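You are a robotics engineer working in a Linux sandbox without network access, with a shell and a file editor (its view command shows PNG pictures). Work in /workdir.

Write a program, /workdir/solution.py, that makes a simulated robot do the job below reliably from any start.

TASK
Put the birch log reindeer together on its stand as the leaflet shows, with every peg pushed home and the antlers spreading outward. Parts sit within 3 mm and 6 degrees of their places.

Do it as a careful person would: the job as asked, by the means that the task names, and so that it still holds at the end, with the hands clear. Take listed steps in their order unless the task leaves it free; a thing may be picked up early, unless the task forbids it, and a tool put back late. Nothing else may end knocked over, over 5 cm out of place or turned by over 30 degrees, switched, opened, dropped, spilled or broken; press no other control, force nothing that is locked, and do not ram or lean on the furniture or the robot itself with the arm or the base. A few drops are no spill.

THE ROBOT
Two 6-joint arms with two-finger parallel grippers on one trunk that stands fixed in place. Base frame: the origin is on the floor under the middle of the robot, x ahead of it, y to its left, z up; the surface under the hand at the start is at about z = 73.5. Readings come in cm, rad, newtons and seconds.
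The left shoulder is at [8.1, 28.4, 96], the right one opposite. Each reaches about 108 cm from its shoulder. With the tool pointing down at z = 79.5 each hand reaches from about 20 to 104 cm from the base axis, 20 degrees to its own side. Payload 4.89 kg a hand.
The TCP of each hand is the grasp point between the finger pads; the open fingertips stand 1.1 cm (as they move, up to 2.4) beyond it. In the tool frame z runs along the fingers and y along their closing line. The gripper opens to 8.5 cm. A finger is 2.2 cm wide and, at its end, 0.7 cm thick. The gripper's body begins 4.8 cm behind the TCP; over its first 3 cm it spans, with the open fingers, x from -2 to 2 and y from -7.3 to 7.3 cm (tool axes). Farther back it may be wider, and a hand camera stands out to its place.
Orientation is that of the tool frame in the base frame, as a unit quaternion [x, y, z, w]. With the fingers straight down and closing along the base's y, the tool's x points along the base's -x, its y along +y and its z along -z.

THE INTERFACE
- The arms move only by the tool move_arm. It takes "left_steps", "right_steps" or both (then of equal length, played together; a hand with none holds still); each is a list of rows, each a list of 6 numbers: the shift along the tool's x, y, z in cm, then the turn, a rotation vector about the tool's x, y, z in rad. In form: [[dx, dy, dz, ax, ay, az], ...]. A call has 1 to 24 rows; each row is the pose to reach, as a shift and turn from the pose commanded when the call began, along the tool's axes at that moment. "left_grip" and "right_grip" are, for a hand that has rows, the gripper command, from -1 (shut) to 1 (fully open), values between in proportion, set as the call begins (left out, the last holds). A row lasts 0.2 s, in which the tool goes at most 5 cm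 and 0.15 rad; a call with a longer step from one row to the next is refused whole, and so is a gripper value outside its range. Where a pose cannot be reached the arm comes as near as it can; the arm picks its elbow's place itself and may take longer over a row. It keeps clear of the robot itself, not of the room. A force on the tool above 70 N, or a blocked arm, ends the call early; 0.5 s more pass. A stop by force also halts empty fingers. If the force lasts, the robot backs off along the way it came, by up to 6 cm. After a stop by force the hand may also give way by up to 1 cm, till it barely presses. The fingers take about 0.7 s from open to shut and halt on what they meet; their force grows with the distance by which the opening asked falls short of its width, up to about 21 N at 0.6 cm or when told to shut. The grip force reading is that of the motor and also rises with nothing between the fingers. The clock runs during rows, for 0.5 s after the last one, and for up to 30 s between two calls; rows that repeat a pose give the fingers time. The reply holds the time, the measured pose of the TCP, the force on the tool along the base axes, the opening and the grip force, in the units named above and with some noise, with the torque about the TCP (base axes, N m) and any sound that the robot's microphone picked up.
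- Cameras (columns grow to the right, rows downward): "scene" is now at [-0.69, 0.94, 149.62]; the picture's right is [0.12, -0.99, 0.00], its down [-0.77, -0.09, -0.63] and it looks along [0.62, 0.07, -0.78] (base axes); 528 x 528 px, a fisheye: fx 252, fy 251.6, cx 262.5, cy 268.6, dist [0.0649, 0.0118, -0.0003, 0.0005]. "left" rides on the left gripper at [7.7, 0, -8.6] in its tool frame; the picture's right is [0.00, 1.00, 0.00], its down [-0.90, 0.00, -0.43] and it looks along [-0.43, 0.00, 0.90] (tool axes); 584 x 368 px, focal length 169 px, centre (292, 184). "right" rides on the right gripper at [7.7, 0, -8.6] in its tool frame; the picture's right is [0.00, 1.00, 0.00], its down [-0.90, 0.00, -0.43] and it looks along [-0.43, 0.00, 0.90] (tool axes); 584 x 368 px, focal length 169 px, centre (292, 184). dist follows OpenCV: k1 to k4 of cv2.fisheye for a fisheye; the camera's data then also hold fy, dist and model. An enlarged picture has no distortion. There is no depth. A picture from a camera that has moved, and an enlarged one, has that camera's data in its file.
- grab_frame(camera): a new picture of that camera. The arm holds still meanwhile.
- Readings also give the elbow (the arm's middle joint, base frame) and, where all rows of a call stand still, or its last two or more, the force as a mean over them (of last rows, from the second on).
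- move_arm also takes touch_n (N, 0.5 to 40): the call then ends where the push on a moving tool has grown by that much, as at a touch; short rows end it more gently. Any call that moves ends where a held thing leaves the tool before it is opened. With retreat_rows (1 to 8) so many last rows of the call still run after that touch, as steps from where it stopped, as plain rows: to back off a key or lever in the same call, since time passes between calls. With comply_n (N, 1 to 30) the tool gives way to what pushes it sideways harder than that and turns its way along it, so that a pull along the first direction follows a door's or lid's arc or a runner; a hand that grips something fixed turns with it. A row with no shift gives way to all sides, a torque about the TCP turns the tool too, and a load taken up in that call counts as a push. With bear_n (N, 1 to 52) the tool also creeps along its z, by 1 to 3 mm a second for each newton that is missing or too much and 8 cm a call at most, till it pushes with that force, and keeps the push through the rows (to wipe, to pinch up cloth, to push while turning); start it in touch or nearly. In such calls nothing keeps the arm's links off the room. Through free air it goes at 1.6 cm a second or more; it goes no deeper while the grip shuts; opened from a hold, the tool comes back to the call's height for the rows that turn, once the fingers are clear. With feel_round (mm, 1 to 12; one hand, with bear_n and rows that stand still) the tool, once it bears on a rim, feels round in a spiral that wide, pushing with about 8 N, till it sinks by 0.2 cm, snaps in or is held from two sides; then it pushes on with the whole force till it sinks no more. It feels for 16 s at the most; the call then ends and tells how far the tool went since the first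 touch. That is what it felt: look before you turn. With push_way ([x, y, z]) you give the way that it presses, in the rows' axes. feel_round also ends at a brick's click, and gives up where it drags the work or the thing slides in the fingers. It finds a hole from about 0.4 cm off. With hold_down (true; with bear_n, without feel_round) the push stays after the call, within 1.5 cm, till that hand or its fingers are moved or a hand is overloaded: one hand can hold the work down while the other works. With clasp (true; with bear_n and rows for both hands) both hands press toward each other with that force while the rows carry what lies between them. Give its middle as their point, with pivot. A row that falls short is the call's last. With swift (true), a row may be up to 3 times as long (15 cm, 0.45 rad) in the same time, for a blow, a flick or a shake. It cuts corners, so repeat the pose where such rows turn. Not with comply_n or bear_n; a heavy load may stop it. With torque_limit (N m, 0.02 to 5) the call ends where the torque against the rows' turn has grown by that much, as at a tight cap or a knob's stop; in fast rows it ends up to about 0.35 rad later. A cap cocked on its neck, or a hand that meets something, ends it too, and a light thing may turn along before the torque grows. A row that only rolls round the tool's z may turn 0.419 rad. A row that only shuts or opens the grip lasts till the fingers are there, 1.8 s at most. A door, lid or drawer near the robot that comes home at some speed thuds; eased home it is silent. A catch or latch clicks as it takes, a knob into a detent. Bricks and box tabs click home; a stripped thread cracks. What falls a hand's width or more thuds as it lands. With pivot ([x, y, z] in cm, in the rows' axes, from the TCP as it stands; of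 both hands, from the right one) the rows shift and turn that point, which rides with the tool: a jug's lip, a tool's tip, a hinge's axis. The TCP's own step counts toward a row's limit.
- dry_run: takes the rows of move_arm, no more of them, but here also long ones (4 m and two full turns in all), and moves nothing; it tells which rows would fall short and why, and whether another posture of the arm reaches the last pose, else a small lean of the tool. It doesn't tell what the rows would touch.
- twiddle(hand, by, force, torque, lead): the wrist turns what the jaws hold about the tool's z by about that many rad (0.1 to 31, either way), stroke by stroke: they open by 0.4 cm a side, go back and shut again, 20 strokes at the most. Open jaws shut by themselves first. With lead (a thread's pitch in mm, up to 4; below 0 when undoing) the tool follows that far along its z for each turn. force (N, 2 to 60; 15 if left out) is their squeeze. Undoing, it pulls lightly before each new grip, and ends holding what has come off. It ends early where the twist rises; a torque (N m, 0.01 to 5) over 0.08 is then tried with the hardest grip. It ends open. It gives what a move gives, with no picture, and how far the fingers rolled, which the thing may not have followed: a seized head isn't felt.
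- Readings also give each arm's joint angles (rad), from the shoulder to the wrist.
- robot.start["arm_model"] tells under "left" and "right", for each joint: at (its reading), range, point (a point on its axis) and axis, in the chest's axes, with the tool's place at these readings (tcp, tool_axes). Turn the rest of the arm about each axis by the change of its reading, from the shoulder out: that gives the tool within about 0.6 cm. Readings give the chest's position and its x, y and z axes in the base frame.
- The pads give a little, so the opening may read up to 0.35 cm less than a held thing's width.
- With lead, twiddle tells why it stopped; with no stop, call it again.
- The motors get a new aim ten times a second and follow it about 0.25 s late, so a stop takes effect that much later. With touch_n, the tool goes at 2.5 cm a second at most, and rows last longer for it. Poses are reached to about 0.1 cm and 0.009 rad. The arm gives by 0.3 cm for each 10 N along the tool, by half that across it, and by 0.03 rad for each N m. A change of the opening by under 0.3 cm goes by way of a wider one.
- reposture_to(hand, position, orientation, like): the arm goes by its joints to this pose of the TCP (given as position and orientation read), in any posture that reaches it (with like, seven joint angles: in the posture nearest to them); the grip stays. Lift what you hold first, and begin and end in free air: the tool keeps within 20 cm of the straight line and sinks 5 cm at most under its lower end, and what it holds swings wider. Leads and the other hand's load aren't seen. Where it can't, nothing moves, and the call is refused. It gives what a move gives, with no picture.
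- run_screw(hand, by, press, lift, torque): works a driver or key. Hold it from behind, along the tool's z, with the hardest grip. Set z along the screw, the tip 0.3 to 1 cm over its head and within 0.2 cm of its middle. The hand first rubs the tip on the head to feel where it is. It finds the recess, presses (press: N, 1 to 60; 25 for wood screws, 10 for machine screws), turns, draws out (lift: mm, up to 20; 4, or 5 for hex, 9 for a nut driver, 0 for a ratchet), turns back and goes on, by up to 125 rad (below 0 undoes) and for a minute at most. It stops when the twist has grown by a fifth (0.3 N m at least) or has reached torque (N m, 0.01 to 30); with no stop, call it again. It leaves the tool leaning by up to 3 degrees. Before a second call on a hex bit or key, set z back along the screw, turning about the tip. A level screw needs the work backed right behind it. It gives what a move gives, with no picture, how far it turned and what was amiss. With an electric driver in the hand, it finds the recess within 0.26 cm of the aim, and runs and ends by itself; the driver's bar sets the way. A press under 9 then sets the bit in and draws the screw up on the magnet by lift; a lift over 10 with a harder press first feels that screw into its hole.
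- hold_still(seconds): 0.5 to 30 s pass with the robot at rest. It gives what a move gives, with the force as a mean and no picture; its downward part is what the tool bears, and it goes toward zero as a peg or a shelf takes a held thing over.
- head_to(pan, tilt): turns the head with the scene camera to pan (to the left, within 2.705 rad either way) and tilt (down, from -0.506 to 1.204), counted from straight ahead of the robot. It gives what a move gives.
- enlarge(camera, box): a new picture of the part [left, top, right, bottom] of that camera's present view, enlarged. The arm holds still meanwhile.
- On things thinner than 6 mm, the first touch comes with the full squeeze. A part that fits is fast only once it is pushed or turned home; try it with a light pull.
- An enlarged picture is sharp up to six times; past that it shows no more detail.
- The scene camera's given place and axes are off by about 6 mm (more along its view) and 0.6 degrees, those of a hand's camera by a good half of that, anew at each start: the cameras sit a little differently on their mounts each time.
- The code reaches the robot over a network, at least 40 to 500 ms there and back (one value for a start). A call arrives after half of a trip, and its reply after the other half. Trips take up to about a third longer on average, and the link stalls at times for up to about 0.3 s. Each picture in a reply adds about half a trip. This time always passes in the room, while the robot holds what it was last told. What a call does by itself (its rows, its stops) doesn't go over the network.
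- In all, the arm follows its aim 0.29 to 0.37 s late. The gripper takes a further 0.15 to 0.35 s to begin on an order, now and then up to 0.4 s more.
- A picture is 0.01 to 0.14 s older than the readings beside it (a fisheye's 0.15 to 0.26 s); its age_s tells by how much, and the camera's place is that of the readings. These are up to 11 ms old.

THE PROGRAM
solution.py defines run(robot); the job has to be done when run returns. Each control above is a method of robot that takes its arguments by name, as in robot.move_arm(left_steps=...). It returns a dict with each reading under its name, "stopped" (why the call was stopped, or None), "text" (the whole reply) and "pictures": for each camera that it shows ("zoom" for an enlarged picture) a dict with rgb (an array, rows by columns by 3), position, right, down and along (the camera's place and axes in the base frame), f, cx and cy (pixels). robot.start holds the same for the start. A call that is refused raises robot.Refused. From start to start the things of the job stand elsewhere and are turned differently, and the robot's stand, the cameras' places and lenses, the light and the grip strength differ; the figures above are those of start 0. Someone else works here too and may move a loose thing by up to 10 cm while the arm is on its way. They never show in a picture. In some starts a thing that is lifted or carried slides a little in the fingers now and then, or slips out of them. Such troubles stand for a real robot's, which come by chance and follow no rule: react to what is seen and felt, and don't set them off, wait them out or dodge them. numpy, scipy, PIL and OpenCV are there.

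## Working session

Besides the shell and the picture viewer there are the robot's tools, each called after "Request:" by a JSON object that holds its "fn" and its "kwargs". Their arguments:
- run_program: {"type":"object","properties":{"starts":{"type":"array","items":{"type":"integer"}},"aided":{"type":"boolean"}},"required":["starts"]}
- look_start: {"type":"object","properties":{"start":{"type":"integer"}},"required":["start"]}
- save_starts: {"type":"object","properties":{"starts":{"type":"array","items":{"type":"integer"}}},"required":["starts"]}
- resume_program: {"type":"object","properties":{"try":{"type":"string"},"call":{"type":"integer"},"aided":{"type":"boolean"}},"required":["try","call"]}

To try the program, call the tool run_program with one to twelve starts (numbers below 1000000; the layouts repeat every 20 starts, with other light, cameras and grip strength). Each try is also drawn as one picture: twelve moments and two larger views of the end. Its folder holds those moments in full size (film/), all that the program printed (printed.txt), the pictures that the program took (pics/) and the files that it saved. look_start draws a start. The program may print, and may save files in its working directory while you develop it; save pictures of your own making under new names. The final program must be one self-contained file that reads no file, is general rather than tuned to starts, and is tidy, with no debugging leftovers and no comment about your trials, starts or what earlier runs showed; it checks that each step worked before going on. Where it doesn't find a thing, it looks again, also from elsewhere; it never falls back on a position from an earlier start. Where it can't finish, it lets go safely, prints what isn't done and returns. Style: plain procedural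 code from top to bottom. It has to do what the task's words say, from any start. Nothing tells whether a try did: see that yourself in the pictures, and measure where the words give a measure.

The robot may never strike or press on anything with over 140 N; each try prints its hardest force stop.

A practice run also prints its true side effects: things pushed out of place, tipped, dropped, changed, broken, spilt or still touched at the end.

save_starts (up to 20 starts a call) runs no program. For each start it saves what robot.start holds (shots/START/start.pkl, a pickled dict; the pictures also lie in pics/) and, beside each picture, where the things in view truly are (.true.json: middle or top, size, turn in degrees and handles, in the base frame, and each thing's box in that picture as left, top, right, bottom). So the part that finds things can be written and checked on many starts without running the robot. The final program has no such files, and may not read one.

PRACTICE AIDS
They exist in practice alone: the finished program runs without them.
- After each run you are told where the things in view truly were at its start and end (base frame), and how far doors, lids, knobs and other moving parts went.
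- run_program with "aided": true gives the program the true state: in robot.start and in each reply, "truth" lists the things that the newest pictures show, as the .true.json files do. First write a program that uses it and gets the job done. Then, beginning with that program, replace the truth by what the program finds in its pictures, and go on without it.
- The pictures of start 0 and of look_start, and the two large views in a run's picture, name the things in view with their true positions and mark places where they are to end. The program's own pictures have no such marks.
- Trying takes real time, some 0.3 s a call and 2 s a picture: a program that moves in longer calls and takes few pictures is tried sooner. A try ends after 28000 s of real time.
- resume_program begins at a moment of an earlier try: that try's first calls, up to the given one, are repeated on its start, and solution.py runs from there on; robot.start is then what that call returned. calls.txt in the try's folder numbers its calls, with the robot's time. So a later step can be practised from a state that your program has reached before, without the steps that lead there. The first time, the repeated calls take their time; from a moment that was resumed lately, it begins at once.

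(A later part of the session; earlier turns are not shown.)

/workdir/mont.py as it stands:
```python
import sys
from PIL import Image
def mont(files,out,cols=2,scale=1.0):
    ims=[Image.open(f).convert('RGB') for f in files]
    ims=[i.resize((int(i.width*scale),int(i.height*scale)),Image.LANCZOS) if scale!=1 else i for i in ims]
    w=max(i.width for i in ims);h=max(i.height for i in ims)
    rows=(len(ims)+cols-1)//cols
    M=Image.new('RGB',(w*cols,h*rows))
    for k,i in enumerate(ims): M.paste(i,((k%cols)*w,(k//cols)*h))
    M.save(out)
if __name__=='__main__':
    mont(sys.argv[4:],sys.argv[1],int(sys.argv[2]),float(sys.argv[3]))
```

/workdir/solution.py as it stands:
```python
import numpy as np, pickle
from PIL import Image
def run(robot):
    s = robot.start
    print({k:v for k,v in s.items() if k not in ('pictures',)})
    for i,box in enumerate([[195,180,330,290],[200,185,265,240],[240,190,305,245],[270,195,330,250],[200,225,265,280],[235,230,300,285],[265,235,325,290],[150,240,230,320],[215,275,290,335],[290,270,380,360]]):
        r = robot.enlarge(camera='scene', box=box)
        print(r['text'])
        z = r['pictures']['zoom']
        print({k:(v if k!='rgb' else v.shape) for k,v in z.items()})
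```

View /workdir/pics/a.png

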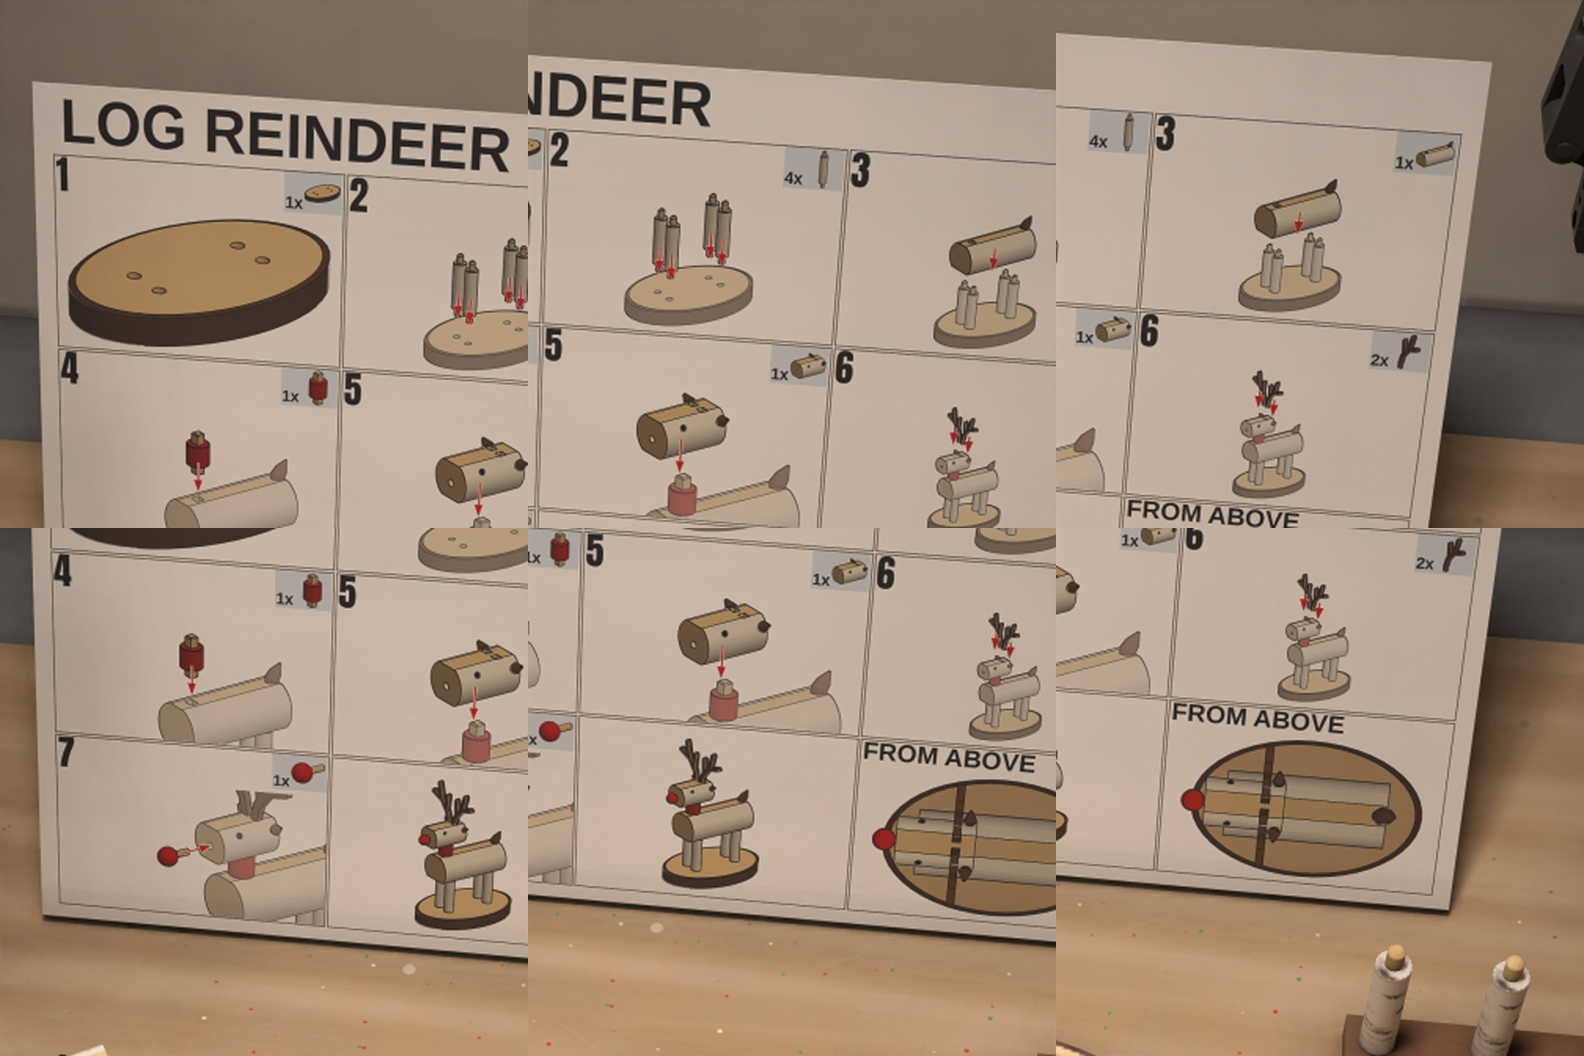

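View /workdir/pics/b.png

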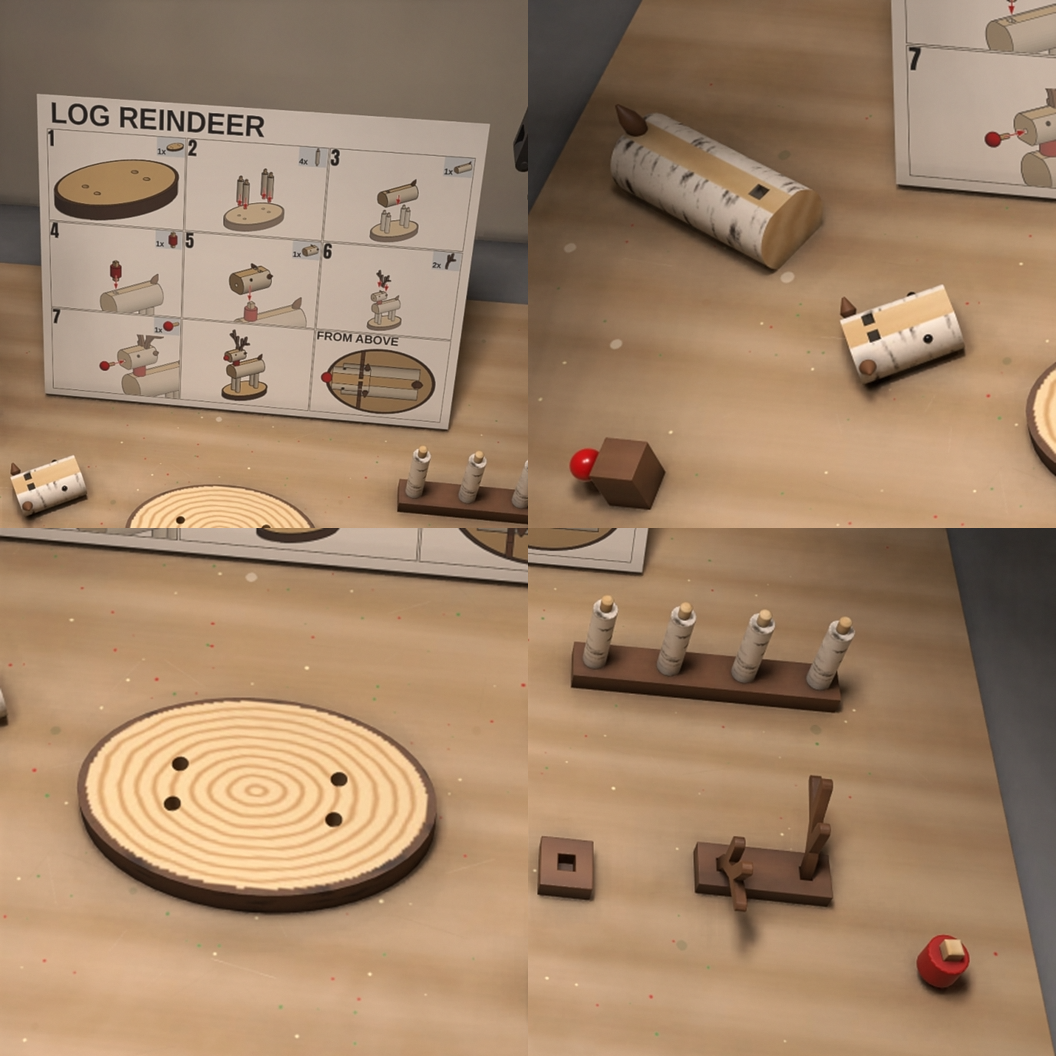

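View /workdir/runs/002_start0/film.png

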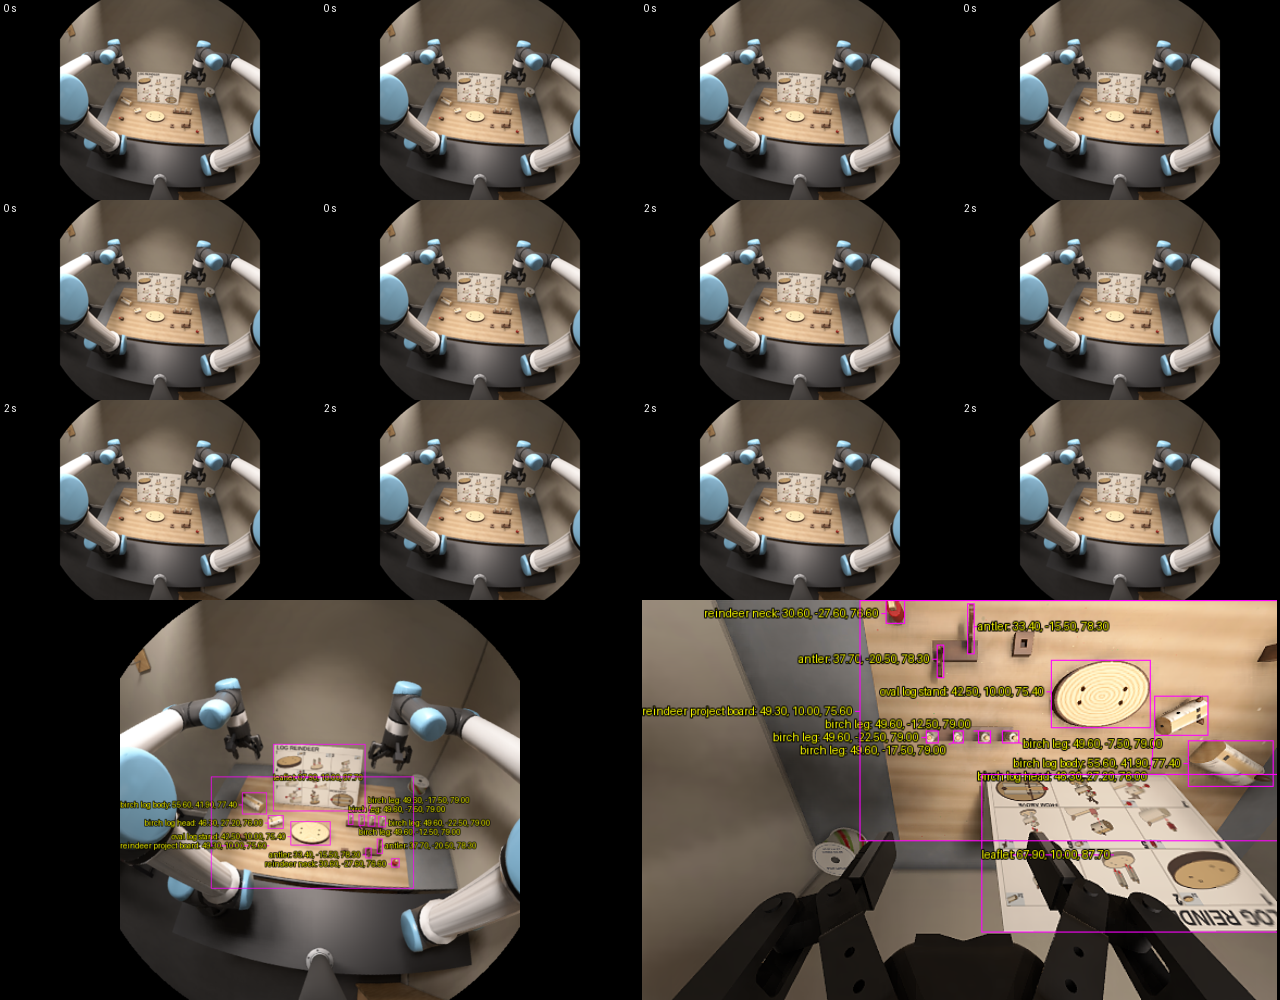

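```bash
cd /workdir; cat > lay.py <<'EOF'
import json,pickle,glob
for s in range(20):
    T={}
    for c in ('scene','left','right'):
        for t in json.load(open(f'shots/{s}/pics/000_{c}.true.json'))['things']:
            T[(t['name'],tuple(t['centre']))]=t
    st=pickle.load(open(f'shots/{s}/start.pkl','rb'))
    print('==',s,st['left_position'],st['right_position'],st['head pan, tilt'],st['chest position'], st['pictures']['scene']['position'])
    print('  '+'; '.join(f"{t['name'].replace('birch ','').replace('reindeer ','')} {t['centre']} y{t['yaw']:.0f} t{t['tilt']}" for k,t in sorted(T.items())))
    if s in (0,1,2,3): print('  ',{t['name']:t['size'] for t in T.values()})
EOF
python3 lay.py; python3 mont.py pics/a.png 4 0.75 shots/{0,1,2,3,4,5,6,7,8,9,10,11}/pics/000_scene.png
```

```text
== 0 [54.59, 35.92, 107.43] [53.36, -17.15, 108.02] [0.119, 0.89] [-0.02, 0.0, 96.0] [ -0.69   0.94 149.62]
  antler [33.4, -15.5, 78.3] y90 t3; antler [37.7, -20.5, 78.3] y-90 t3; leg [49.6, -22.5, 79.0] y-90 t0; leg [49.6, -17.5, 79.0] y-90 t0; leg [49.6, -12.5, 79.0] y-90 t0; leg [49.6, -7.5, 79.0] y-90 t0; log body [55.6, 41.9, 77.4] y66 t0; log head [46.3, 27.2, 76.0] y121 t0; leaflet [67.9, 10.0, 87.7] y-90 t0; oval log stand [42.5, 10.0, 75.4] y-90 t0; neck [30.6, -27.6, 76.6] y95 t0; nose [35.5, 41.2, 76.7] y90 t95; project board [49.3, 10.0, 75.6] y-90 t0
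   {'birch leg': [1.6, 1.6, 8.2], 'birch log body': [13.2, 5.4, 6.1], 'reindeer neck': [2.3, 2.3, 4.4], 'birch log head': [6.2, 5.9, 3.3], 'antler': [0.6, 4.8, 7.4], 'reindeer nose': [1.8, 1.8, 3.3], 'leaflet': [42.0, 19.3, 26.5], 'oval log stand': [17.9, 11.2, 2.0], 'reindeer project board': [88.0, 57.5, 4.3]}
== 1 [59.31, 21.66, 104.86] [58.86, -27.69, 104.37] [-0.192, 0.997] [0.0, -0.0, 96.01] [ -1.44  -1.39 148.8 ]
  antler [33.4, -25.5, 78.3] y90 t3; antler [37.7, -30.5, 78.3] y-90 t3; leg [49.5, -32.5, 79.0] y-90 t0; leg [49.5, -27.5, 79.0] y-90 t0; leg [49.5, -22.5, 79.0] y-90 t0; leg [49.5, -17.5, 79.0] y-90 t0; log body [46.2, 32.3, 77.4] y-156 t0; log head [51.8, 16.6, 76.0] y-16 t0; leaflet [67.9, 0.0, 87.7] y-90 t0; oval log stand [42.5, 0.0, 75.4] y-90 t0; neck [28.4, -29.2, 76.6] y141 t0; project board [49.3, 0.0, 75.6] y-90 t0
   {'birch leg': [1.6, 1.6, 8.2], 'birch log body': [13.2, 5.4, 6.1], 'reindeer neck': [2.3, 2.3, 4.4], 'birch log head': [6.2, 5.9, 3.3], 'antler': [0.6, 4.8, 7.4], 'leaflet': [42.0, 19.3, 26.5], 'reindeer project board': [88.0, 57.5, 4.3], 'oval log stand': [17.9, 11.2, 2.0]}
== 2 [62.22, 14.14, 103.46] [54.28, -37.11, 98.47] [0.206, 0.745] [0.01, -0.0, 96.0] [-5.0000e-02  1.7800e+00  1.5082e+02]
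  antler [38.4, -30.5, 78.3] y90 t3; antler [42.7, -35.5, 78.3] y-90 t3; leg [54.6, -37.5, 79.0] y-90 t0; leg [54.6, -32.5, 79.0] y-90 t0; leg [54.6, -27.5, 79.0] y-90 t0; leg [54.6, -22.5, 79.0] y-90 t0; log body [40.6, 37.0, 77.4] y52 t0; log head [34.4, -8.9, 76.0] y-5 t0; leaflet [72.9, -5.0, 87.7] y-90 t0; oval log stand [47.5, -5.0, 75.4] y-90 t0; neck [44.8, -23.8, 76.6] y-21 t0; nose [40.5, 26.2, 76.7] y90 t95; project board [54.3, -5.0, 75.6] y-90 t0
   {'birch leg': [1.6, 1.6, 8.2], 'birch log body': [13.2, 5.4, 6.1], 'reindeer neck': [2.3, 2.3, 4.4], 'birch log head': [6.2, 5.9, 3.3], 'antler': [0.6, 4.8, 7.4], 'reindeer nose': [1.8, 1.8, 3.3], 'leaflet': [42.0, 19.3, 26.5], 'reindeer project board': [88.0, 57.5, 4.3], 'oval log stand': [17.9, 11.2, 2.0]}
== 3 [59.65, 13.9, 106.73] [56.76, -45.07, 106.15] [-0.017, 1.049] [0.0, 0.0, 96.01] [-1.6600e+00 -1.3000e-01  1.4843e+02]
  antler [38.4, -30.5, 78.3] y90 t3; antler [42.7, -35.5, 78.3] y-90 t3; big lime striped ribbon spool [84.8, -64.0, 76.8] y-90 t0; leg [54.6, -37.5, 79.0] y-90 t0; leg [54.6, -32.5, 79.0] y-90 t0; leg [54.6, -27.5, 79.0] y-90 t0; leg [54.6, -22.5, 79.0] y-90 t0; log body [31.9, 29.4, 77.4] y106 t0; log head [29.7, 15.6, 76.0] y153 t0; leaflet [72.9, -5.0, 87.7] y-90 t0; oval log stand [47.5, -5.0, 75.4] y-90 t0; neck [60.5, -42.8, 76.6] y-151 t0; nose [40.5, 26.2, 76.7] y90 t95; project board [54.3, -5.0, 75.6] y-90 t0
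   {'birch leg': [1.6, 1.6, 8.2], 'birch log body': [13.2, 5.4, 6.1], 'reindeer neck': [2.3, 2.3, 4.4], 'birch log head': [6.2, 5.9, 3.3], 'antler': [0.6, 4.8, 7.4], 'reindeer nose': [1.8, 1.8, 3.3], 'leaflet': [42.0, 19.3, 26.5], 'reindeer project board': [88.0, 57.5, 4.3], 'oval log stand': [17.9, 11.2, 2.0], 'big lime striped ribbon spool': [11.2, 11.2, 6.6]}
== 4 [68.78, 31.82, 100.63] [53.43, -16.91, 106.13] [0.038, 0.923] [-0.02, -0.02, 96.0] [ -0.83   0.31 149.36]
  antler [33.4, -20.5, 78.3] y90 t3; antler [37.7, -25.5, 78.3] y-90 t3; leg [49.5, -27.5, 79.0] y-90 t0; leg [49.5, -22.5, 79.0] y-90 t0; leg [49.5, -17.5, 79.0] y-90 t0; leg [49.5, -12.5, 79.0] y-90 t0; log body [46.2, 40.4, 77.4] y-91 t0; log head [27.5, 17.9, 76.0] y-164 t0; leaflet [67.9, 5.0, 87.7] y-90 t0; oval log stand [42.6, 5.0, 75.4] y-90 t0; neck [59.0, -29.6, 76.6] y179 t0; project board [49.3, 5.0, 75.6] y-90 t0
== 5 [54.25, 14.08, 105.14] [65.77, -46.11, 102.1] [0.25, 0.948] [-0.01, 0.0, 96.0] [ -1.22   1.89 149.17]
  antler [38.4, -20.5, 78.3] y90 t3; antler [42.7, -25.5, 78.3] y-90 t3; big lime striped ribbon spool [84.8, -54.0, 76.8] y-90 t0; leg [54.5, -27.5, 79.0] y-90 t0; leg [54.5, -22.5, 79.0] y-90 t0; leg [54.5, -17.5, 79.0] y-90 t0; leg [54.5, -12.5, 79.0] y-90 t0; log body [52.0, 24.9, 77.4] y-14 t0; log head [35.8, -6.2, 76.0] y28 t0; leaflet [72.9, 5.0, 87.7] y-90 t0; oval log stand [47.6, 5.0, 75.4] y-90 t0; neck [43.9, -8.3, 76.6] y91 t0; nose [40.6, 36.2, 76.7] y90 t95; project board [54.3, 5.0, 75.6] y-90 t0
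== 6 [60.54, 23.98, 105.29] [58.44, -38.49, 101.13] [0.187, 1.035] [0.0, -0.01, 95.98] [ -1.68   1.3  148.54]
  antler [33.4, -20.5, 78.3] y90 t3; antler [37.7, -25.5, 78.3] y-90 t3; big lime striped ribbon spool [79.8, -54.0, 76.8] y-90 t0; leg [49.6, -27.5, 79.0] y-90 t0; leg [49.6, -22.5, 79.0] y-90 t0; leg [49.6, -17.5, 79.0] y-90 t0; leg [49.6, -12.5, 79.0] y-90 t0; log body [53.1, 34.6, 77.4] y121 t0; log head [28.3, -3.9, 76.0] y166 t0; leaflet [67.9, 5.0, 87.7] y-90 t0; oval log stand [42.5, 5.0, 75.4] y-90 t0; neck [31.0, 17.9, 76.6] y127 t0; project board [49.3, 5.0, 75.6] y-90 t0
== 7 [58.49, 32.58, 103.81] [52.55, -19.48, 106.72] [0.133, 1.012] [-0.01, -0.01, 96.0] [ -1.46   0.95 148.69]
  antler [33.4, -15.5, 78.3] y90 t3; antler [37.7, -20.5, 78.3] y-90 t3; leg [49.6, -22.5, 79.0] y-90 t0; leg [49.6, -17.5, 79.0] y-90 t0; leg [49.6, -12.5, 79.0] y-90 t0; leg [49.6, -7.5, 79.0] y-90 t0; log body [54.1, 39.4, 77.4] y118 t0; log head [38.3, 34.0, 76.0] y86 t0; leaflet [67.9, 10.0, 87.7] y-90 t0; oval log stand [42.5, 10.0, 75.4] y-90 t0; neck [51.0, -27.1, 76.6] y-80 t0; project board [49.3, 10.0, 75.6] y-90 t0
== 8 [61.3, 22.32, 102.39] [57.35, -31.87, 104.53] [-0.234, 0.916] [-0.02, -0.01, 96.0] [ -1.    -1.81 149.41]
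  antler [33.4, -20.5, 78.3] y90 t3; antler [37.7, -25.5, 78.3] y-90 t3; big lime striped ribbon spool [79.8, -54.0, 76.8] y-90 t0; leg [49.5, -27.5, 79.0] y-90 t0; leg [49.5, -22.5, 79.0] y-90 t0; leg [49.5, -17.5, 79.0] y-90 t0; leg [49.5, -12.5, 79.0] y-90 t0; log body [35.5, 25.0, 77.4] y-65 t0; log head [29.3, 7.2, 76.0] y-15 t0; leaflet [67.9, 5.0, 87.7] y-90 t0; oval log stand [42.6, 5.0, 75.4] y-90 t0; neck [27.0, -13.2, 76.6] y124 t0; project board [49.3, 5.0, 75.6] y-90 t0
== 9 [63.39, 18.77, 100.7] [68.11, -39.69, 102.58] [0.133, 0.96] [-0.02, 0.01, 95.99] [ -1.11   1.   149.09]
  antler [33.4, -25.5, 78.3] y90 t3; antler [37.7, -30.5, 78.3] y-90 t3; big lime striped ribbon spool [79.8, -59.0, 76.8] y-90 t0; leg [49.5, -32.5, 79.0] y-90 t0; leg [49.5, -27.5, 79.0] y-90 t0; leg [49.5, -22.5, 79.0] y-90 t0; leg [49.5, -17.5, 79.0] y-90 t0; log body [54.8, 30.6, 77.4] y-33 t0; log head [26.4, -2.5, 76.0] y67 t0; leaflet [67.9, 0.0, 87.7] y-90 t0; oval log stand [42.5, 0.0, 75.4] y-90 t0; neck [45.8, -21.2, 76.6] y88 t0; project board [49.3, 0.0, 75.6] y-90 t0
== 10 [52.41, 19.89, 100.55] [59.8, -20.35, 108.11] [-0.201, 0.901] [-0.0, 0.01, 96.01] [ -0.84  -1.58 149.54]
  antler [33.4, -15.5, 78.3] y90 t3; antler [37.7, -20.5, 78.3] y-90 t3; leg [49.5, -22.5, 79.0] y-90 t0; leg [49.5, -17.5, 79.0] y-90 t0; leg [49.5, -12.5, 79.0] y-90 t0; leg [49.5, -7.5, 79.0] y-90 t0; log body [48.4, 42.1, 77.4] y153 t0; log head [32.2, 6.9, 76.0] y84 t0; leaflet [67.9, 10.0, 87.7] y-90 t0; oval log stand [42.6, 10.0, 75.4] y-90 t0; neck [39.8, -16.1, 76.6] y8 t0; nose [35.6, 41.2, 76.7] y90 t95; project board [49.3, 10.0, 75.6] y-90 t0
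== 11 [54.64, 12.53, 105.05] [64.56, -47.15, 107.01] [-0.52, 1.201] [0.0, -0.01, 95.98] [ -3.56  -2.88 147.47]
  antler [38.4, -30.5, 78.3] y90 t3; antler [42.7, -35.5, 78.3] y-90 t3; big lime striped ribbon spool [84.8, -64.0, 76.8] y-90 t0; leg [54.5, -37.5, 79.0] y-90 t0; leg [54.5, -32.5, 79.0] y-90 t0; leg [54.5, -27.5, 79.0] y-90 t0; leg [54.5, -22.5, 79.0] y-90 t0; log body [52.6, 9.8, 77.4] y163 t0; log head [30.4, 23.9, 76.0] y88 t0; leaflet [72.9, -5.0, 87.7] y-90 t0; oval log stand [47.5, -5.0, 75.4] y-90 t0; neck [42.4, -43.2, 76.6] y98 t0; nose [40.6, 26.2, 76.7] y90 t95; project board [54.3, -5.0, 75.6] y-90 t0
== 12 [55.86, 4.57, 106.16] [56.94, -49.83, 100.67] [-0.237, 1.084] [0.0, -0.0, 96.0] [ -2.09  -1.57 148.19]
  antler [38.4, -30.5, 78.3] y90 t3; antler [42.7, -35.5, 78.3] y-90 t3; big lime striped ribbon spool [84.8, -64.0, 76.8] y-90 t0; leg [54.5, -37.5, 79.0] y-90 t0; leg [54.5, -32.5, 79.0] y-90 t0; leg [54.5, -27.5, 79.0] y-90 t0; leg [54.5, -22.5, 79.0] y-90 t0; log body [30.4, 25.2, 77.4] y-104 t0; log head [31.6, 11.9, 76.0] y110 t0; leaflet [72.9, -5.0, 87.7] y-90 t0; oval log stand [47.5, -5.0, 75.4] y-90 t0; neck [42.5, -23.6, 76.6] y-80 t0; nose [40.6, 26.2, 76.7] y90 t95; project board [54.3, -5.0, 75.6] y-90 t0
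== 13 [68.6, 17.89, 99.53] [66.7, -41.0, 103.82] [-0.014, 0.93] [-0.0, -0.0, 96.0] [-8.7000e-01 -1.1000e-01  1.4931e+02]
  antler [38.4, -20.5, 78.3] y90 t3; antler [42.7, -25.5, 78.3] y-90 t3; big lime striped ribbon spool [84.8, -54.0, 76.8] y-90 t0; leg [54.6, -27.5, 79.0] y-90 t0; leg [54.6, -22.5, 79.0] y-90 t0; leg [54.6, -17.5, 79.0] y-90 t0; leg [54.6, -12.5, 79.0] y-90 t0; log body [33.0, 11.6, 77.4] y-36 t0; log head [53.2, 22.4, 76.0] y29 t0; leaflet [72.9, 5.0, 87.7] y-90 t0; oval log stand [47.5, 5.0, 75.4] y-90 t0; neck [29.1, -13.5, 76.6] y32 t0; project board [54.3, 5.0, 75.6] y-90 t0
== 14 [54.45, 13.33, 108.2] [61.77, -40.5, 104.32] [0.091, 1.007] [-0.0, 0.0, 96.0] [ -1.4    0.66 148.73]
  antler [33.4, -25.5, 78.3] y90 t3; antler [37.7, -30.5, 78.3] y-90 t3; big lime striped ribbon spool [79.8, -59.0, 76.8] y-90 t0; leg [49.6, -32.5, 79.0] y-90 t0; leg [49.6, -27.5, 79.0] y-90 t0; leg [49.6, -22.5, 79.0] y-90 t0; leg [49.6, -17.5, 79.0] y-90 t0; log body [50.9, 33.1, 77.4] y-31 t0; log head [53.1, 13.3, 76.0] y168 t0; leaflet [67.9, 0.0, 87.7] y-90 t0; oval log stand [42.5, 0.0, 75.4] y-90 t0; neck [51.5, 6.6, 76.6] y-90 t0; nose [35.5, 31.2, 76.7] y90 t95; project board [49.3, 0.0, 75.6] y-90 t0
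== 15 [55.79, 5.11, 106.61] [54.73, -48.58, 107.66] [-0.503, 0.981] [-0.01, 0.0, 96.01] [ -2.11  -3.57 148.93]
  antler [33.4, -30.5, 78.3] y90 t3; antler [37.7, -35.5, 78.3] y-90 t3; big lime striped ribbon spool [79.8, -64.0, 76.8] y-90 t0; leg [49.6, -37.5, 79.0] y-90 t0; leg [49.6, -32.5, 79.0] y-90 t0; leg [49.6, -27.5, 79.0] y-90 t0; leg [49.6, -22.5, 79.0] y-90 t0; log body [45.2, 21.5, 77.4] y126 t0; log head [28.2, 9.1, 76.0] y166 t0; leaflet [67.9, -5.0, 87.7] y-90 t0; oval log stand [42.5, -5.0, 75.4] y-90 t0; neck [43.9, -20.2, 76.6] y54 t0; nose [35.5, 26.2, 76.7] y90 t95; project board [49.3, -5.0, 75.6] y-90 t0
== 16 [62.89, 30.02, 107.3] [59.7, -32.04, 104.28] [0.204, 0.895] [-0.01, -0.01, 96.0] [ -0.82   1.61 149.58]
  antler [38.4, -20.5, 78.3] y90 t3; antler [42.7, -25.5, 78.3] y-90 t3; big lime striped ribbon spool [84.8, -54.0, 76.8] y-90 t0; leg [54.5, -27.5, 79.0] y-90 t0; leg [54.5, -22.5, 79.0] y-90 t0; leg [54.5, -17.5, 79.0] y-90 t0; leg [54.5, -12.5, 79.0] y-90 t0; log body [49.6, 28.8, 77.4] y-172 t0; log head [29.5, 25.4, 76.0] y-106 t0; leaflet [72.9, 5.0, 87.7] y-90 t0; oval log stand [47.6, 5.0, 75.4] y-90 t0; neck [30.1, 5.2, 76.6] y-148 t0; nose [40.6, 36.2, 76.7] y90 t95; project board [54.3, 5.0, 75.6] y-90 t0
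== 17 [67.87, 32.63, 100.79] [59.22, -25.45, 99.21] [-0.119, 1.007] [-0.0, -0.01, 96.0] [ -1.41  -0.86 148.74]
  antler [33.4, -15.5, 78.3] y90 t3; antler [37.7, -20.5, 78.3] y-90 t3; big lime striped ribbon spool [79.8, -49.0, 76.8] y-90 t0; leg [49.5, -22.5, 79.0] y-90 t0; leg [49.5, -17.5, 79.0] y-90 t0; leg [49.5, -12.5, 79.0] y-90 t0; leg [49.5, -7.5, 79.0] y-90 t0; log body [44.1, 23.8, 77.4] y-178 t0; log head [31.5, 28.7, 76.0] y30 t0; leaflet [67.9, 10.0, 87.7] y-90 t0; oval log stand [42.6, 10.0, 75.4] y-90 t0; neck [46.6, -28.0, 76.6] y-121 t0; project board [49.3, 10.0, 75.6] y-90 t0
== 18 [61.76, 15.63, 105.69] [63.56, -31.53, 104.19] [-0.033, 0.951] [0.02, -0.01, 96.0] [ -1.    -0.25 149.15]
  antler [38.4, -30.5, 78.3] y90 t3; antler [42.7, -35.5, 78.3] y-90 t3; leg [54.5, -37.5, 79.0] y-90 t0; leg [54.5, -32.5, 79.0] y-90 t0; leg [54.5, -27.5, 79.0] y-90 t0; leg [54.5, -22.5, 79.0] y-90 t0; log body [52.4, 15.0, 77.4] y-40 t0; log head [42.6, 34.6, 76.0] y31 t0; leaflet [72.9, -5.0, 87.7] y-90 t0; oval log stand [47.5, -5.0, 75.4] y-90 t0; neck [37.7, 0.0, 76.6] y172 t0; nose [40.6, 26.2, 76.7] y90 t95; project board [54.3, -5.0, 75.6] y-90 t0
== 19 [53.41, 16.98, 106.48] [58.59, -30.25, 101.7] [0.117, 0.939] [0.01, 0.0, 95.98] [ -0.97   0.9  149.24]
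  antler [33.4, -25.5, 78.3] y90 t3; antler [37.7, -30.5, 78.3] y-90 t3; big lime striped ribbon spool [79.8, -59.0, 76.8] y-90 t0; leg [49.5, -32.5, 79.0] y-90 t0; leg [49.5, -27.5, 79.0] y-90 t0; leg [49.5, -22.5, 79.0] y-90 t0; leg [49.5, -17.5, 79.0] y-90 t0; log body [49.4, 30.6, 77.4] y31 t0; log head [27.8, 19.3, 76.0] y-9 t0; leaflet [67.9, 0.0, 87.7] y-90 t0; oval log stand [42.5, 0.0, 75.4] y-90 t0; neck [54.6, 8.2, 76.6] y96 t0; nose [35.6, 31.2, 76.7] y90 t95; project board [49.3, 0.0, 75.6] y-90 t0
```

View /workdir/pics/a.png

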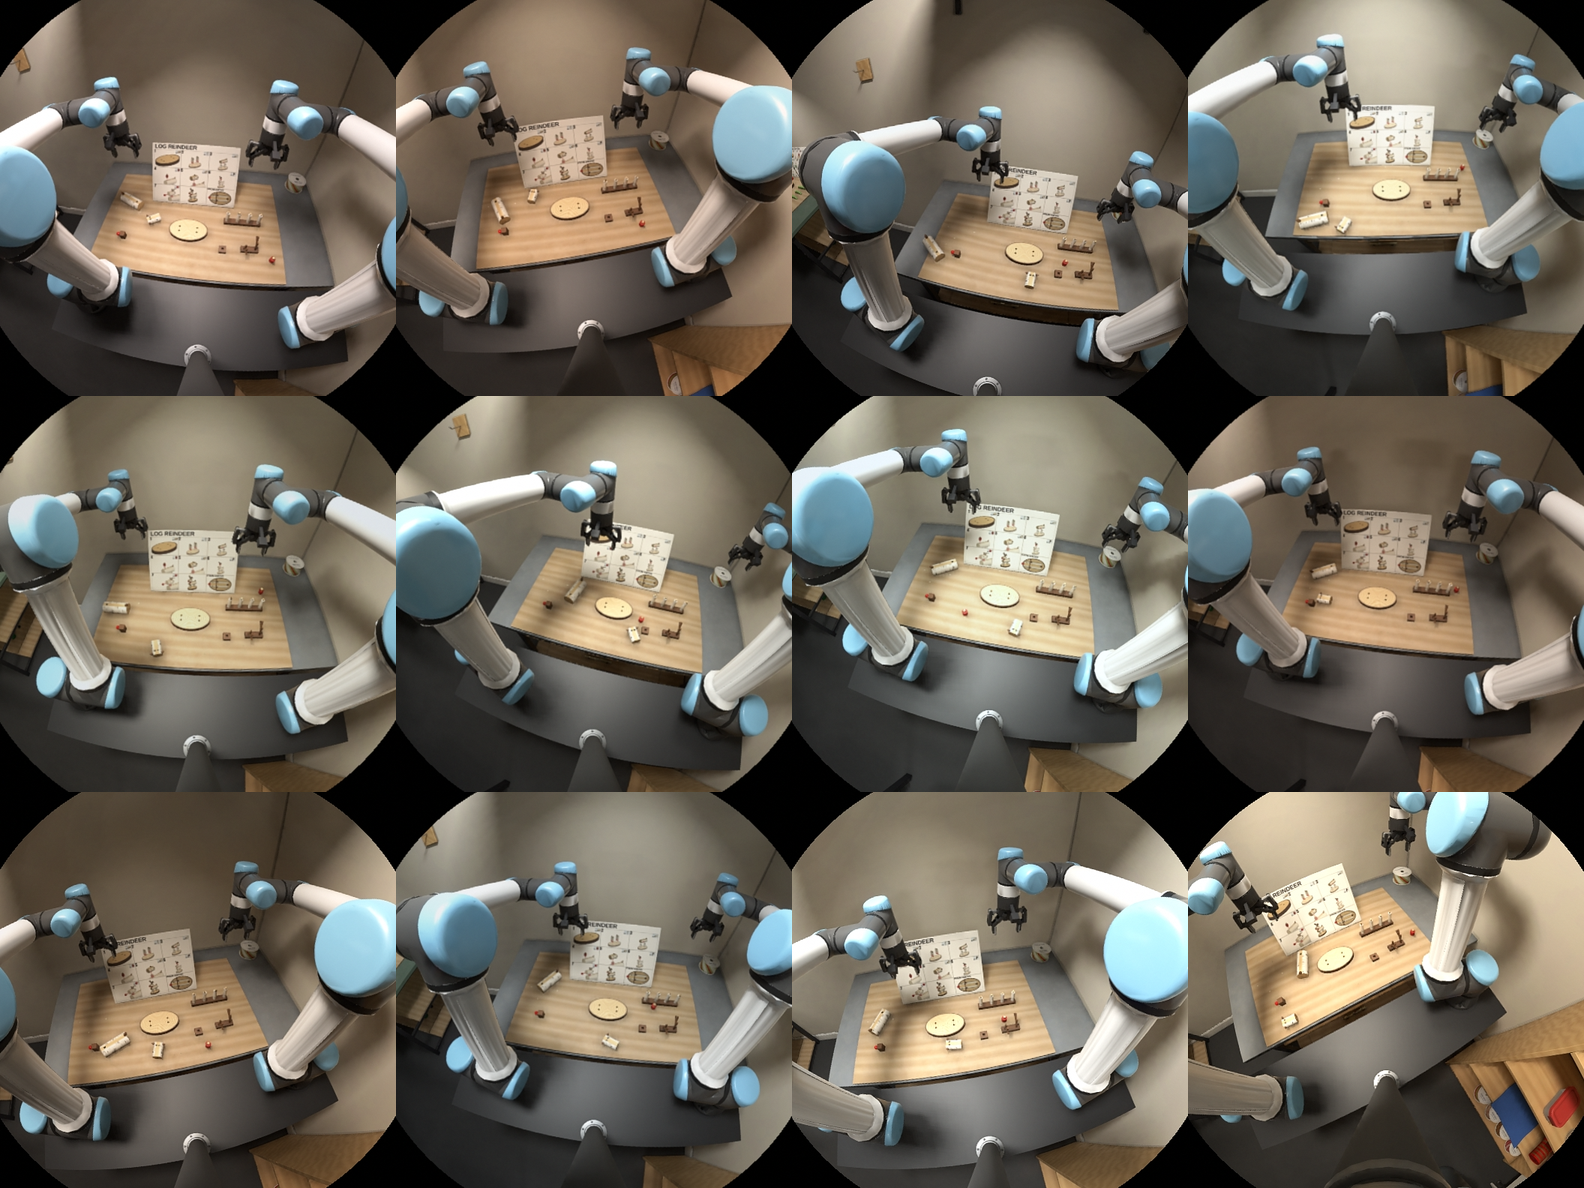

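```bash
cd /workdir; cat > base.py <<'EOF'
import numpy as np, pickle, time
from scipy.spatial.transform import Rotation as Rot
DOWN = np.array([[-1.,0,0],[0,1,0],[0,0,-1]])
G = {}
def Rz(a): return Rot.from_euler('z',a,degrees=True).as_matrix()
def Ry(a): return Rot.from_euler('y',a,degrees=True).as_matrix()
def Rx(a): return Rot.from_euler('x',a,degrees=True).as_matrix()
def init(robot):
    G['robot']=robot; G['r']=robot.start; G['shots']=[]
def pose(h):
    r=G['r']; return np.array(r[h+'_position'],float), Rot.from_quat(r[h+'_orientation']).as_matrix()
def call(name,**kw):
    t=time.time()
    r=getattr(G['robot'],name)(**kw)
    if 'left_position' in r: G['r']=r
    G['dt']=time.time()-t
    return r
def goto(h,p,R=None,grip=None,step=4.0,hold=0,**kw):
    while True:
        p0,R0=pose(h)
        if R is None: R=R0
        d=R0.T@(np.array(p,float)-p0); w=Rot.from_matrix(R0.T@R).as_rotvec()
        n=int(max(1,np.ceil(np.linalg.norm(d)/step),np.ceil(np.linalg.norm(w)/0.14)))
        m=min(n,24-hold)
        rows=[list(np.r_[d,w]*(i+1)/n) for i in range(m)]
        rows+= [rows[-1]]*hold
        a={h+'_steps':rows}
        if grip is not None: a[h+'_grip']=grip
        r=call('move_arm',**a,**kw)
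        if m==n or r['stopped']: return r
def show(h,tag=''):
    r=G['r'];p,R=pose(h)
    print(tag,'t',r['t'],'p',p,'rv',np.round(np.degrees(Rot.from_matrix(R@DOWN.T).as_rotvec()),2),'F',r[h+'_force'],'T',r[h+'_torque'],'w',r[h+'_gripper_width'],r[h+'_finger_force'],'stop',r['stopped'],'dt %.1f'%G.get('dt',0))
def proj(c,P):
    d=np.array(P,float)-c['position']
    z=d@c['along']
    return np.stack([c['cx']+c['f']*(d@c['right'])/z,c['cy']+c['f']*(d@c['down'])/z],-1)
def handcam(h):
    p,R=pose(h)
    return dict(position=p+R@[7.7,0,-8.6],right=R@[0,1,0],down=R@[-.9022,0,-.4314],along=R@[-.4314,0,.9022],f=168.8,cx=292.,cy=184.)
def zoom(h,P,mag=6,tag=''):
    u,v=proj(handcam(h),P)
    w,hh=584/mag,368/mag
    l=int(np.clip(u-w/2,0,584-w)); t=int(np.clip(v-hh/2,0,368-hh))
    r=call('enlarge',camera=h,box=[l,t,int(l+w),int(t+hh)])
    z=dict(r['pictures']['zoom']); z['pose']=pose(h); z['tag']=tag; z['hand']=h; z['truth']=r.get('truth')
    G['shots'].append(z)
    return z
def dump(name='shots.pkl'):
    pickle.dump(G['shots'],open(name,'wb'))
def truth(name):
    return [t for t in G['robot'].start['truth'] if name in t['name']]
def lookpose(P,dist,yaw=0,pitch=0):
    R=Rz(yaw)@Ry(pitch)@DOWN
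    cam=np.array(P,float)-dist*(R@[-.4314,0,.9022])
    return cam-R@[7.7,0,-8.6],R
EOF
cat > exp.py <<'EOF'
def run(robot):
    init(robot)
    S=np.array([42.5,10,76.4])
    r=goto('right',[45,-15,100],DOWN); show('right'); print(r['text']); print(r.keys(), r['pictures'].keys())
    r=goto('left',[45,45,105],DOWN); show('left')
    for yaw in (0,60,-60):
        p,R=lookpose(S,20,yaw); goto('right',p+[0,0,0],R); show('right'); print(p)
        z=zoom('right',S,2.5,'stand'); print('zoom dt',G['dt'],{k:v for k,v in z.items() if k not in('rgb','truth')},z['rgb'].shape)
        z=zoom('right',S+[0,4,0],6,'stand')
    for tag,P in (('leg',[49.6,-7.5,81]),('neck',[30.6,-27.6,77]),('ant',[35.5,-18,79]),('blk',[35.5,-7.5,76])):
        for yaw,pitch in ((0,0),(-60,0)):
            p,R=lookpose(P,22,yaw,pitch); goto('right',p,R); show('right')
            zoom('right',P,4 if tag=='ant' else 6,tag)
    goto('right',[40,-30,105],DOWN)
    for tag,P,m in (('body',[55.6,41.9,78],3),('head',[46.3,27.2,77],5),('nose',[35.5,41,77],6)):
        for yaw,pitch in ((0,0),(60,0),(-60,0)):
            p,R=lookpose(P,22,yaw,pitch); goto('left',p,R); show('left')
            zoom('left',P,m,tag)
    dump()
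EOF
cat base.py exp.py > solution.py
```

```text
(no output)
```

Request:
{"fn": "run_program", "kwargs": {"starts": [0], "aided": true}}

```text
start 0: the program ran to its end; ended at 60 s after 46 calls; force stops 0; side effects: none; picture: runs/003_start0/film.png
truly, at the start (base frame, cm): birch leg middle [49.6, -7.5, 79.0], turned -90.0 degrees; birch leg middle [49.6, -12.5, 79.0], turned -90.0 degrees; birch leg middle [49.6, -17.5, 79.0], turned -90.0 degrees; birch leg middle [49.6, -22.5, 79.0], turned -90.0 degrees; birch log body middle [55.6, 41.9, 77.4], turned 66.0 degrees; reindeer neck middle [30.6, -27.6, 76.6], turned 95.0 degrees; birch log head middle [46.3, 27.2, 76.0], turned 121.0 degrees; antler middle [33.4, -15.5, 78.3], turned 90.0 degrees; antler middle [37.7, -20.5, 78.3], turned -90.0 degrees; reindeer nose middle [35.5, 41.2, 76.7], turned 90.0 degrees; leaflet middle [67.9, 10.0, 87.7], turned -90.0 degrees; oval log stand middle [42.5, 10.0, 75.4], turned -90.0 degrees; reindeer project board middle [49.3, 10.0, 75.6], turned -90.0 degrees
truly, at the end (base frame, cm): birch leg middle [49.6, -7.5, 79.0], turned -90.0 degrees; birch leg middle [49.6, -12.5, 79.0], turned -90.0 degrees; birch leg middle [49.6, -17.5, 79.0], turned -90.0 degrees; birch leg middle [49.6, -22.5, 79.0], turned -90.0 degrees; birch log body middle [55.6, 41.9, 77.4], turned 66.0 degrees; reindeer neck middle [30.6, -27.6, 76.6], turned 95.0 degrees; birch log head middle [46.3, 27.2, 76.0], turned 121.0 degrees; antler middle [33.4, -15.5, 78.3], turned 90.0 degrees; antler middle [37.7, -20.5, 78.3], turned -90.0 degrees; reindeer nose middle [35.5, 41.2, 76.7], turned 90.0 degrees; oval log stand middle [42.5, 10.0, 75.4],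 turned -90.0 degrees; reindeer project board middle [49.3, 10.0, 75.6], turned -90.0 degrees
.4559, -0.7785,  0.4314]), 'along': array([ 0.2171, -0.3729, -0.9022]), 'f': 422.6, 'cx': 295.8, 'cy': 185.3, 'age_s': 0.038, 'pose': (array([42.08, 10.85, 85.79]), array([[-5.03840175e-01,  8.63796322e-01, -9.96304869e-04],
       [ 8.63796322e-01,  5.03838174e-01, -1.73453077e-03],
       [-9.96304869e-04, -1.73453077e-03, -9.99997999e-01]])), 'tag': 'stand', 'hand': 'right'} (368, 584, 3)
 t 14.5 p [47.66 -7.57 92.19] rv [ 0.23 -0.11 -0.23] F [-0.2, 0.2, 1.2] T [0.04, 0.0, 0.04] w 8.54 0.0 stop None dt 2.1
 t 17.0 p [48.73 -5.87 92.25] rv [ -0.24  -0.12 -59.75] F [0.7, 0.5, 0.2] T [0.01, -0.02, -0.01] w 8.54 0.2 stop None dt 2.1
 t 19.4 p [ 28.71 -27.63  88.21] rv [ 0.34 -0.23 -0.11] F [0.4, -0.5, -0.3] T [0.01, -0.02, -0.02] w 8.54 0.0 stop None dt 2.0
 t 21.9 p [ 29.84 -25.99  88.24] rv [ -0.24  -0.12 -60.1 ] F [-0.2, 0.2, -0.7] T [-0.01, -0.01, 0.03] w 8.54 0.1 stop None dt 1.8
 t 24.4 p [ 33.7  -18.02  90.2 ] rv [-0.11  0.23 -0.23] F [0.3, -0.4, -0.2] T [-0.01, 0.02, 0.01] w 8.54 0.0 stop None dt 1.8
 t 26.9 p [ 34.54 -16.45  90.24] rv [  0.12   0.   -59.84] F [0.6, 0.5, -0.1] T [0.01, 0.04, -0.03] w 8.54 0.0 stop None dt 1.8
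 t 29.3 p [33.66 -7.5  87.38] rv [0.23 0.11 0.34] F [1.0, -0.6, 0.2] T [0.03, 0.01, 0.0] w 8.54 0.0 stop None dt 1.8
 t 31.8 p [34.65 -5.94 87.17] rv [ -0.12  -0.36 -60.26] F [-0.5, 0.0, -1.4] T [0.03, -0.01, 0.01] w 8.54 0.0 stop None dt 1.8
 t 36.0 p [53.8  41.89 89.18] rv [0.   0.23 0.  ] F [0.0, 0.2, 0.6] T [-0.02, -0.02, 0.0] w 8.52 0.1 stop None dt 1.7
 t 38.5 p [54.78 40.36 89.32] rv [ 0.   -0.12 60.1 ] F [-0.5, 0.1, -0.5] T [-0.01, 0.01, -0.03] w 8.52 0.0 stop None dt 2.4
 t 42.4 p [54.64 43.41 89.24] rv [ -0.12   0.   -60.26] F [-0.3, 0.7, 0.0] T [-0.01, -0.02, -0.01] w 8.52 0.0 stop None dt 2.6
 t 44.8 p [44.63 27.19 88.27] rv [ 0.23 -0.46  0.  ] F [0.2, -0.8, 0.7] T [0.01, 0.0, 0.01] w 8.52 0.0 stop None dt 2.0
 t 47.3 p [45.36 25.67 88.13] rv [-0.12  0.24 60.16] F [0.4, 0.2, -1.1] T [0.01, 0.01, 0.01] w 8.52 0.0 stop None dt 1.9
 t 51.2 p [45.4  28.72 88.25] rv [ -0.24  -0.12 -60.  ] F [1.0, -0.2, -0.1] T [-0.01, -0.01, -0.04] w 8.52 0.0 stop None dt 3.0
 t 53.7 p [33.66 40.99 88.31] rv [0.23 0.23 0.11] F [-0.3, -0.1, 1.1] T [0.0, -0.02, -0.02] w 8.52 0.1 stop None dt 2.2
 t 56.1 p [34.67 39.51 88.31] rv [ 0.   -0.12 59.9 ] F [0.6, 0.0, -0.1] T [-0.01, -0.02, 0.0] w 8.52 0.1 stop None dt 2.3
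 t 60.0 p [34.52 42.5  88.24] rv [ -0.24  -0.12 -60.  ] F [-0.3, 0.5, -0.1] T [-0.01, 0.0, -0.03] w 8.52 0.1 stop None dt 3.5
```

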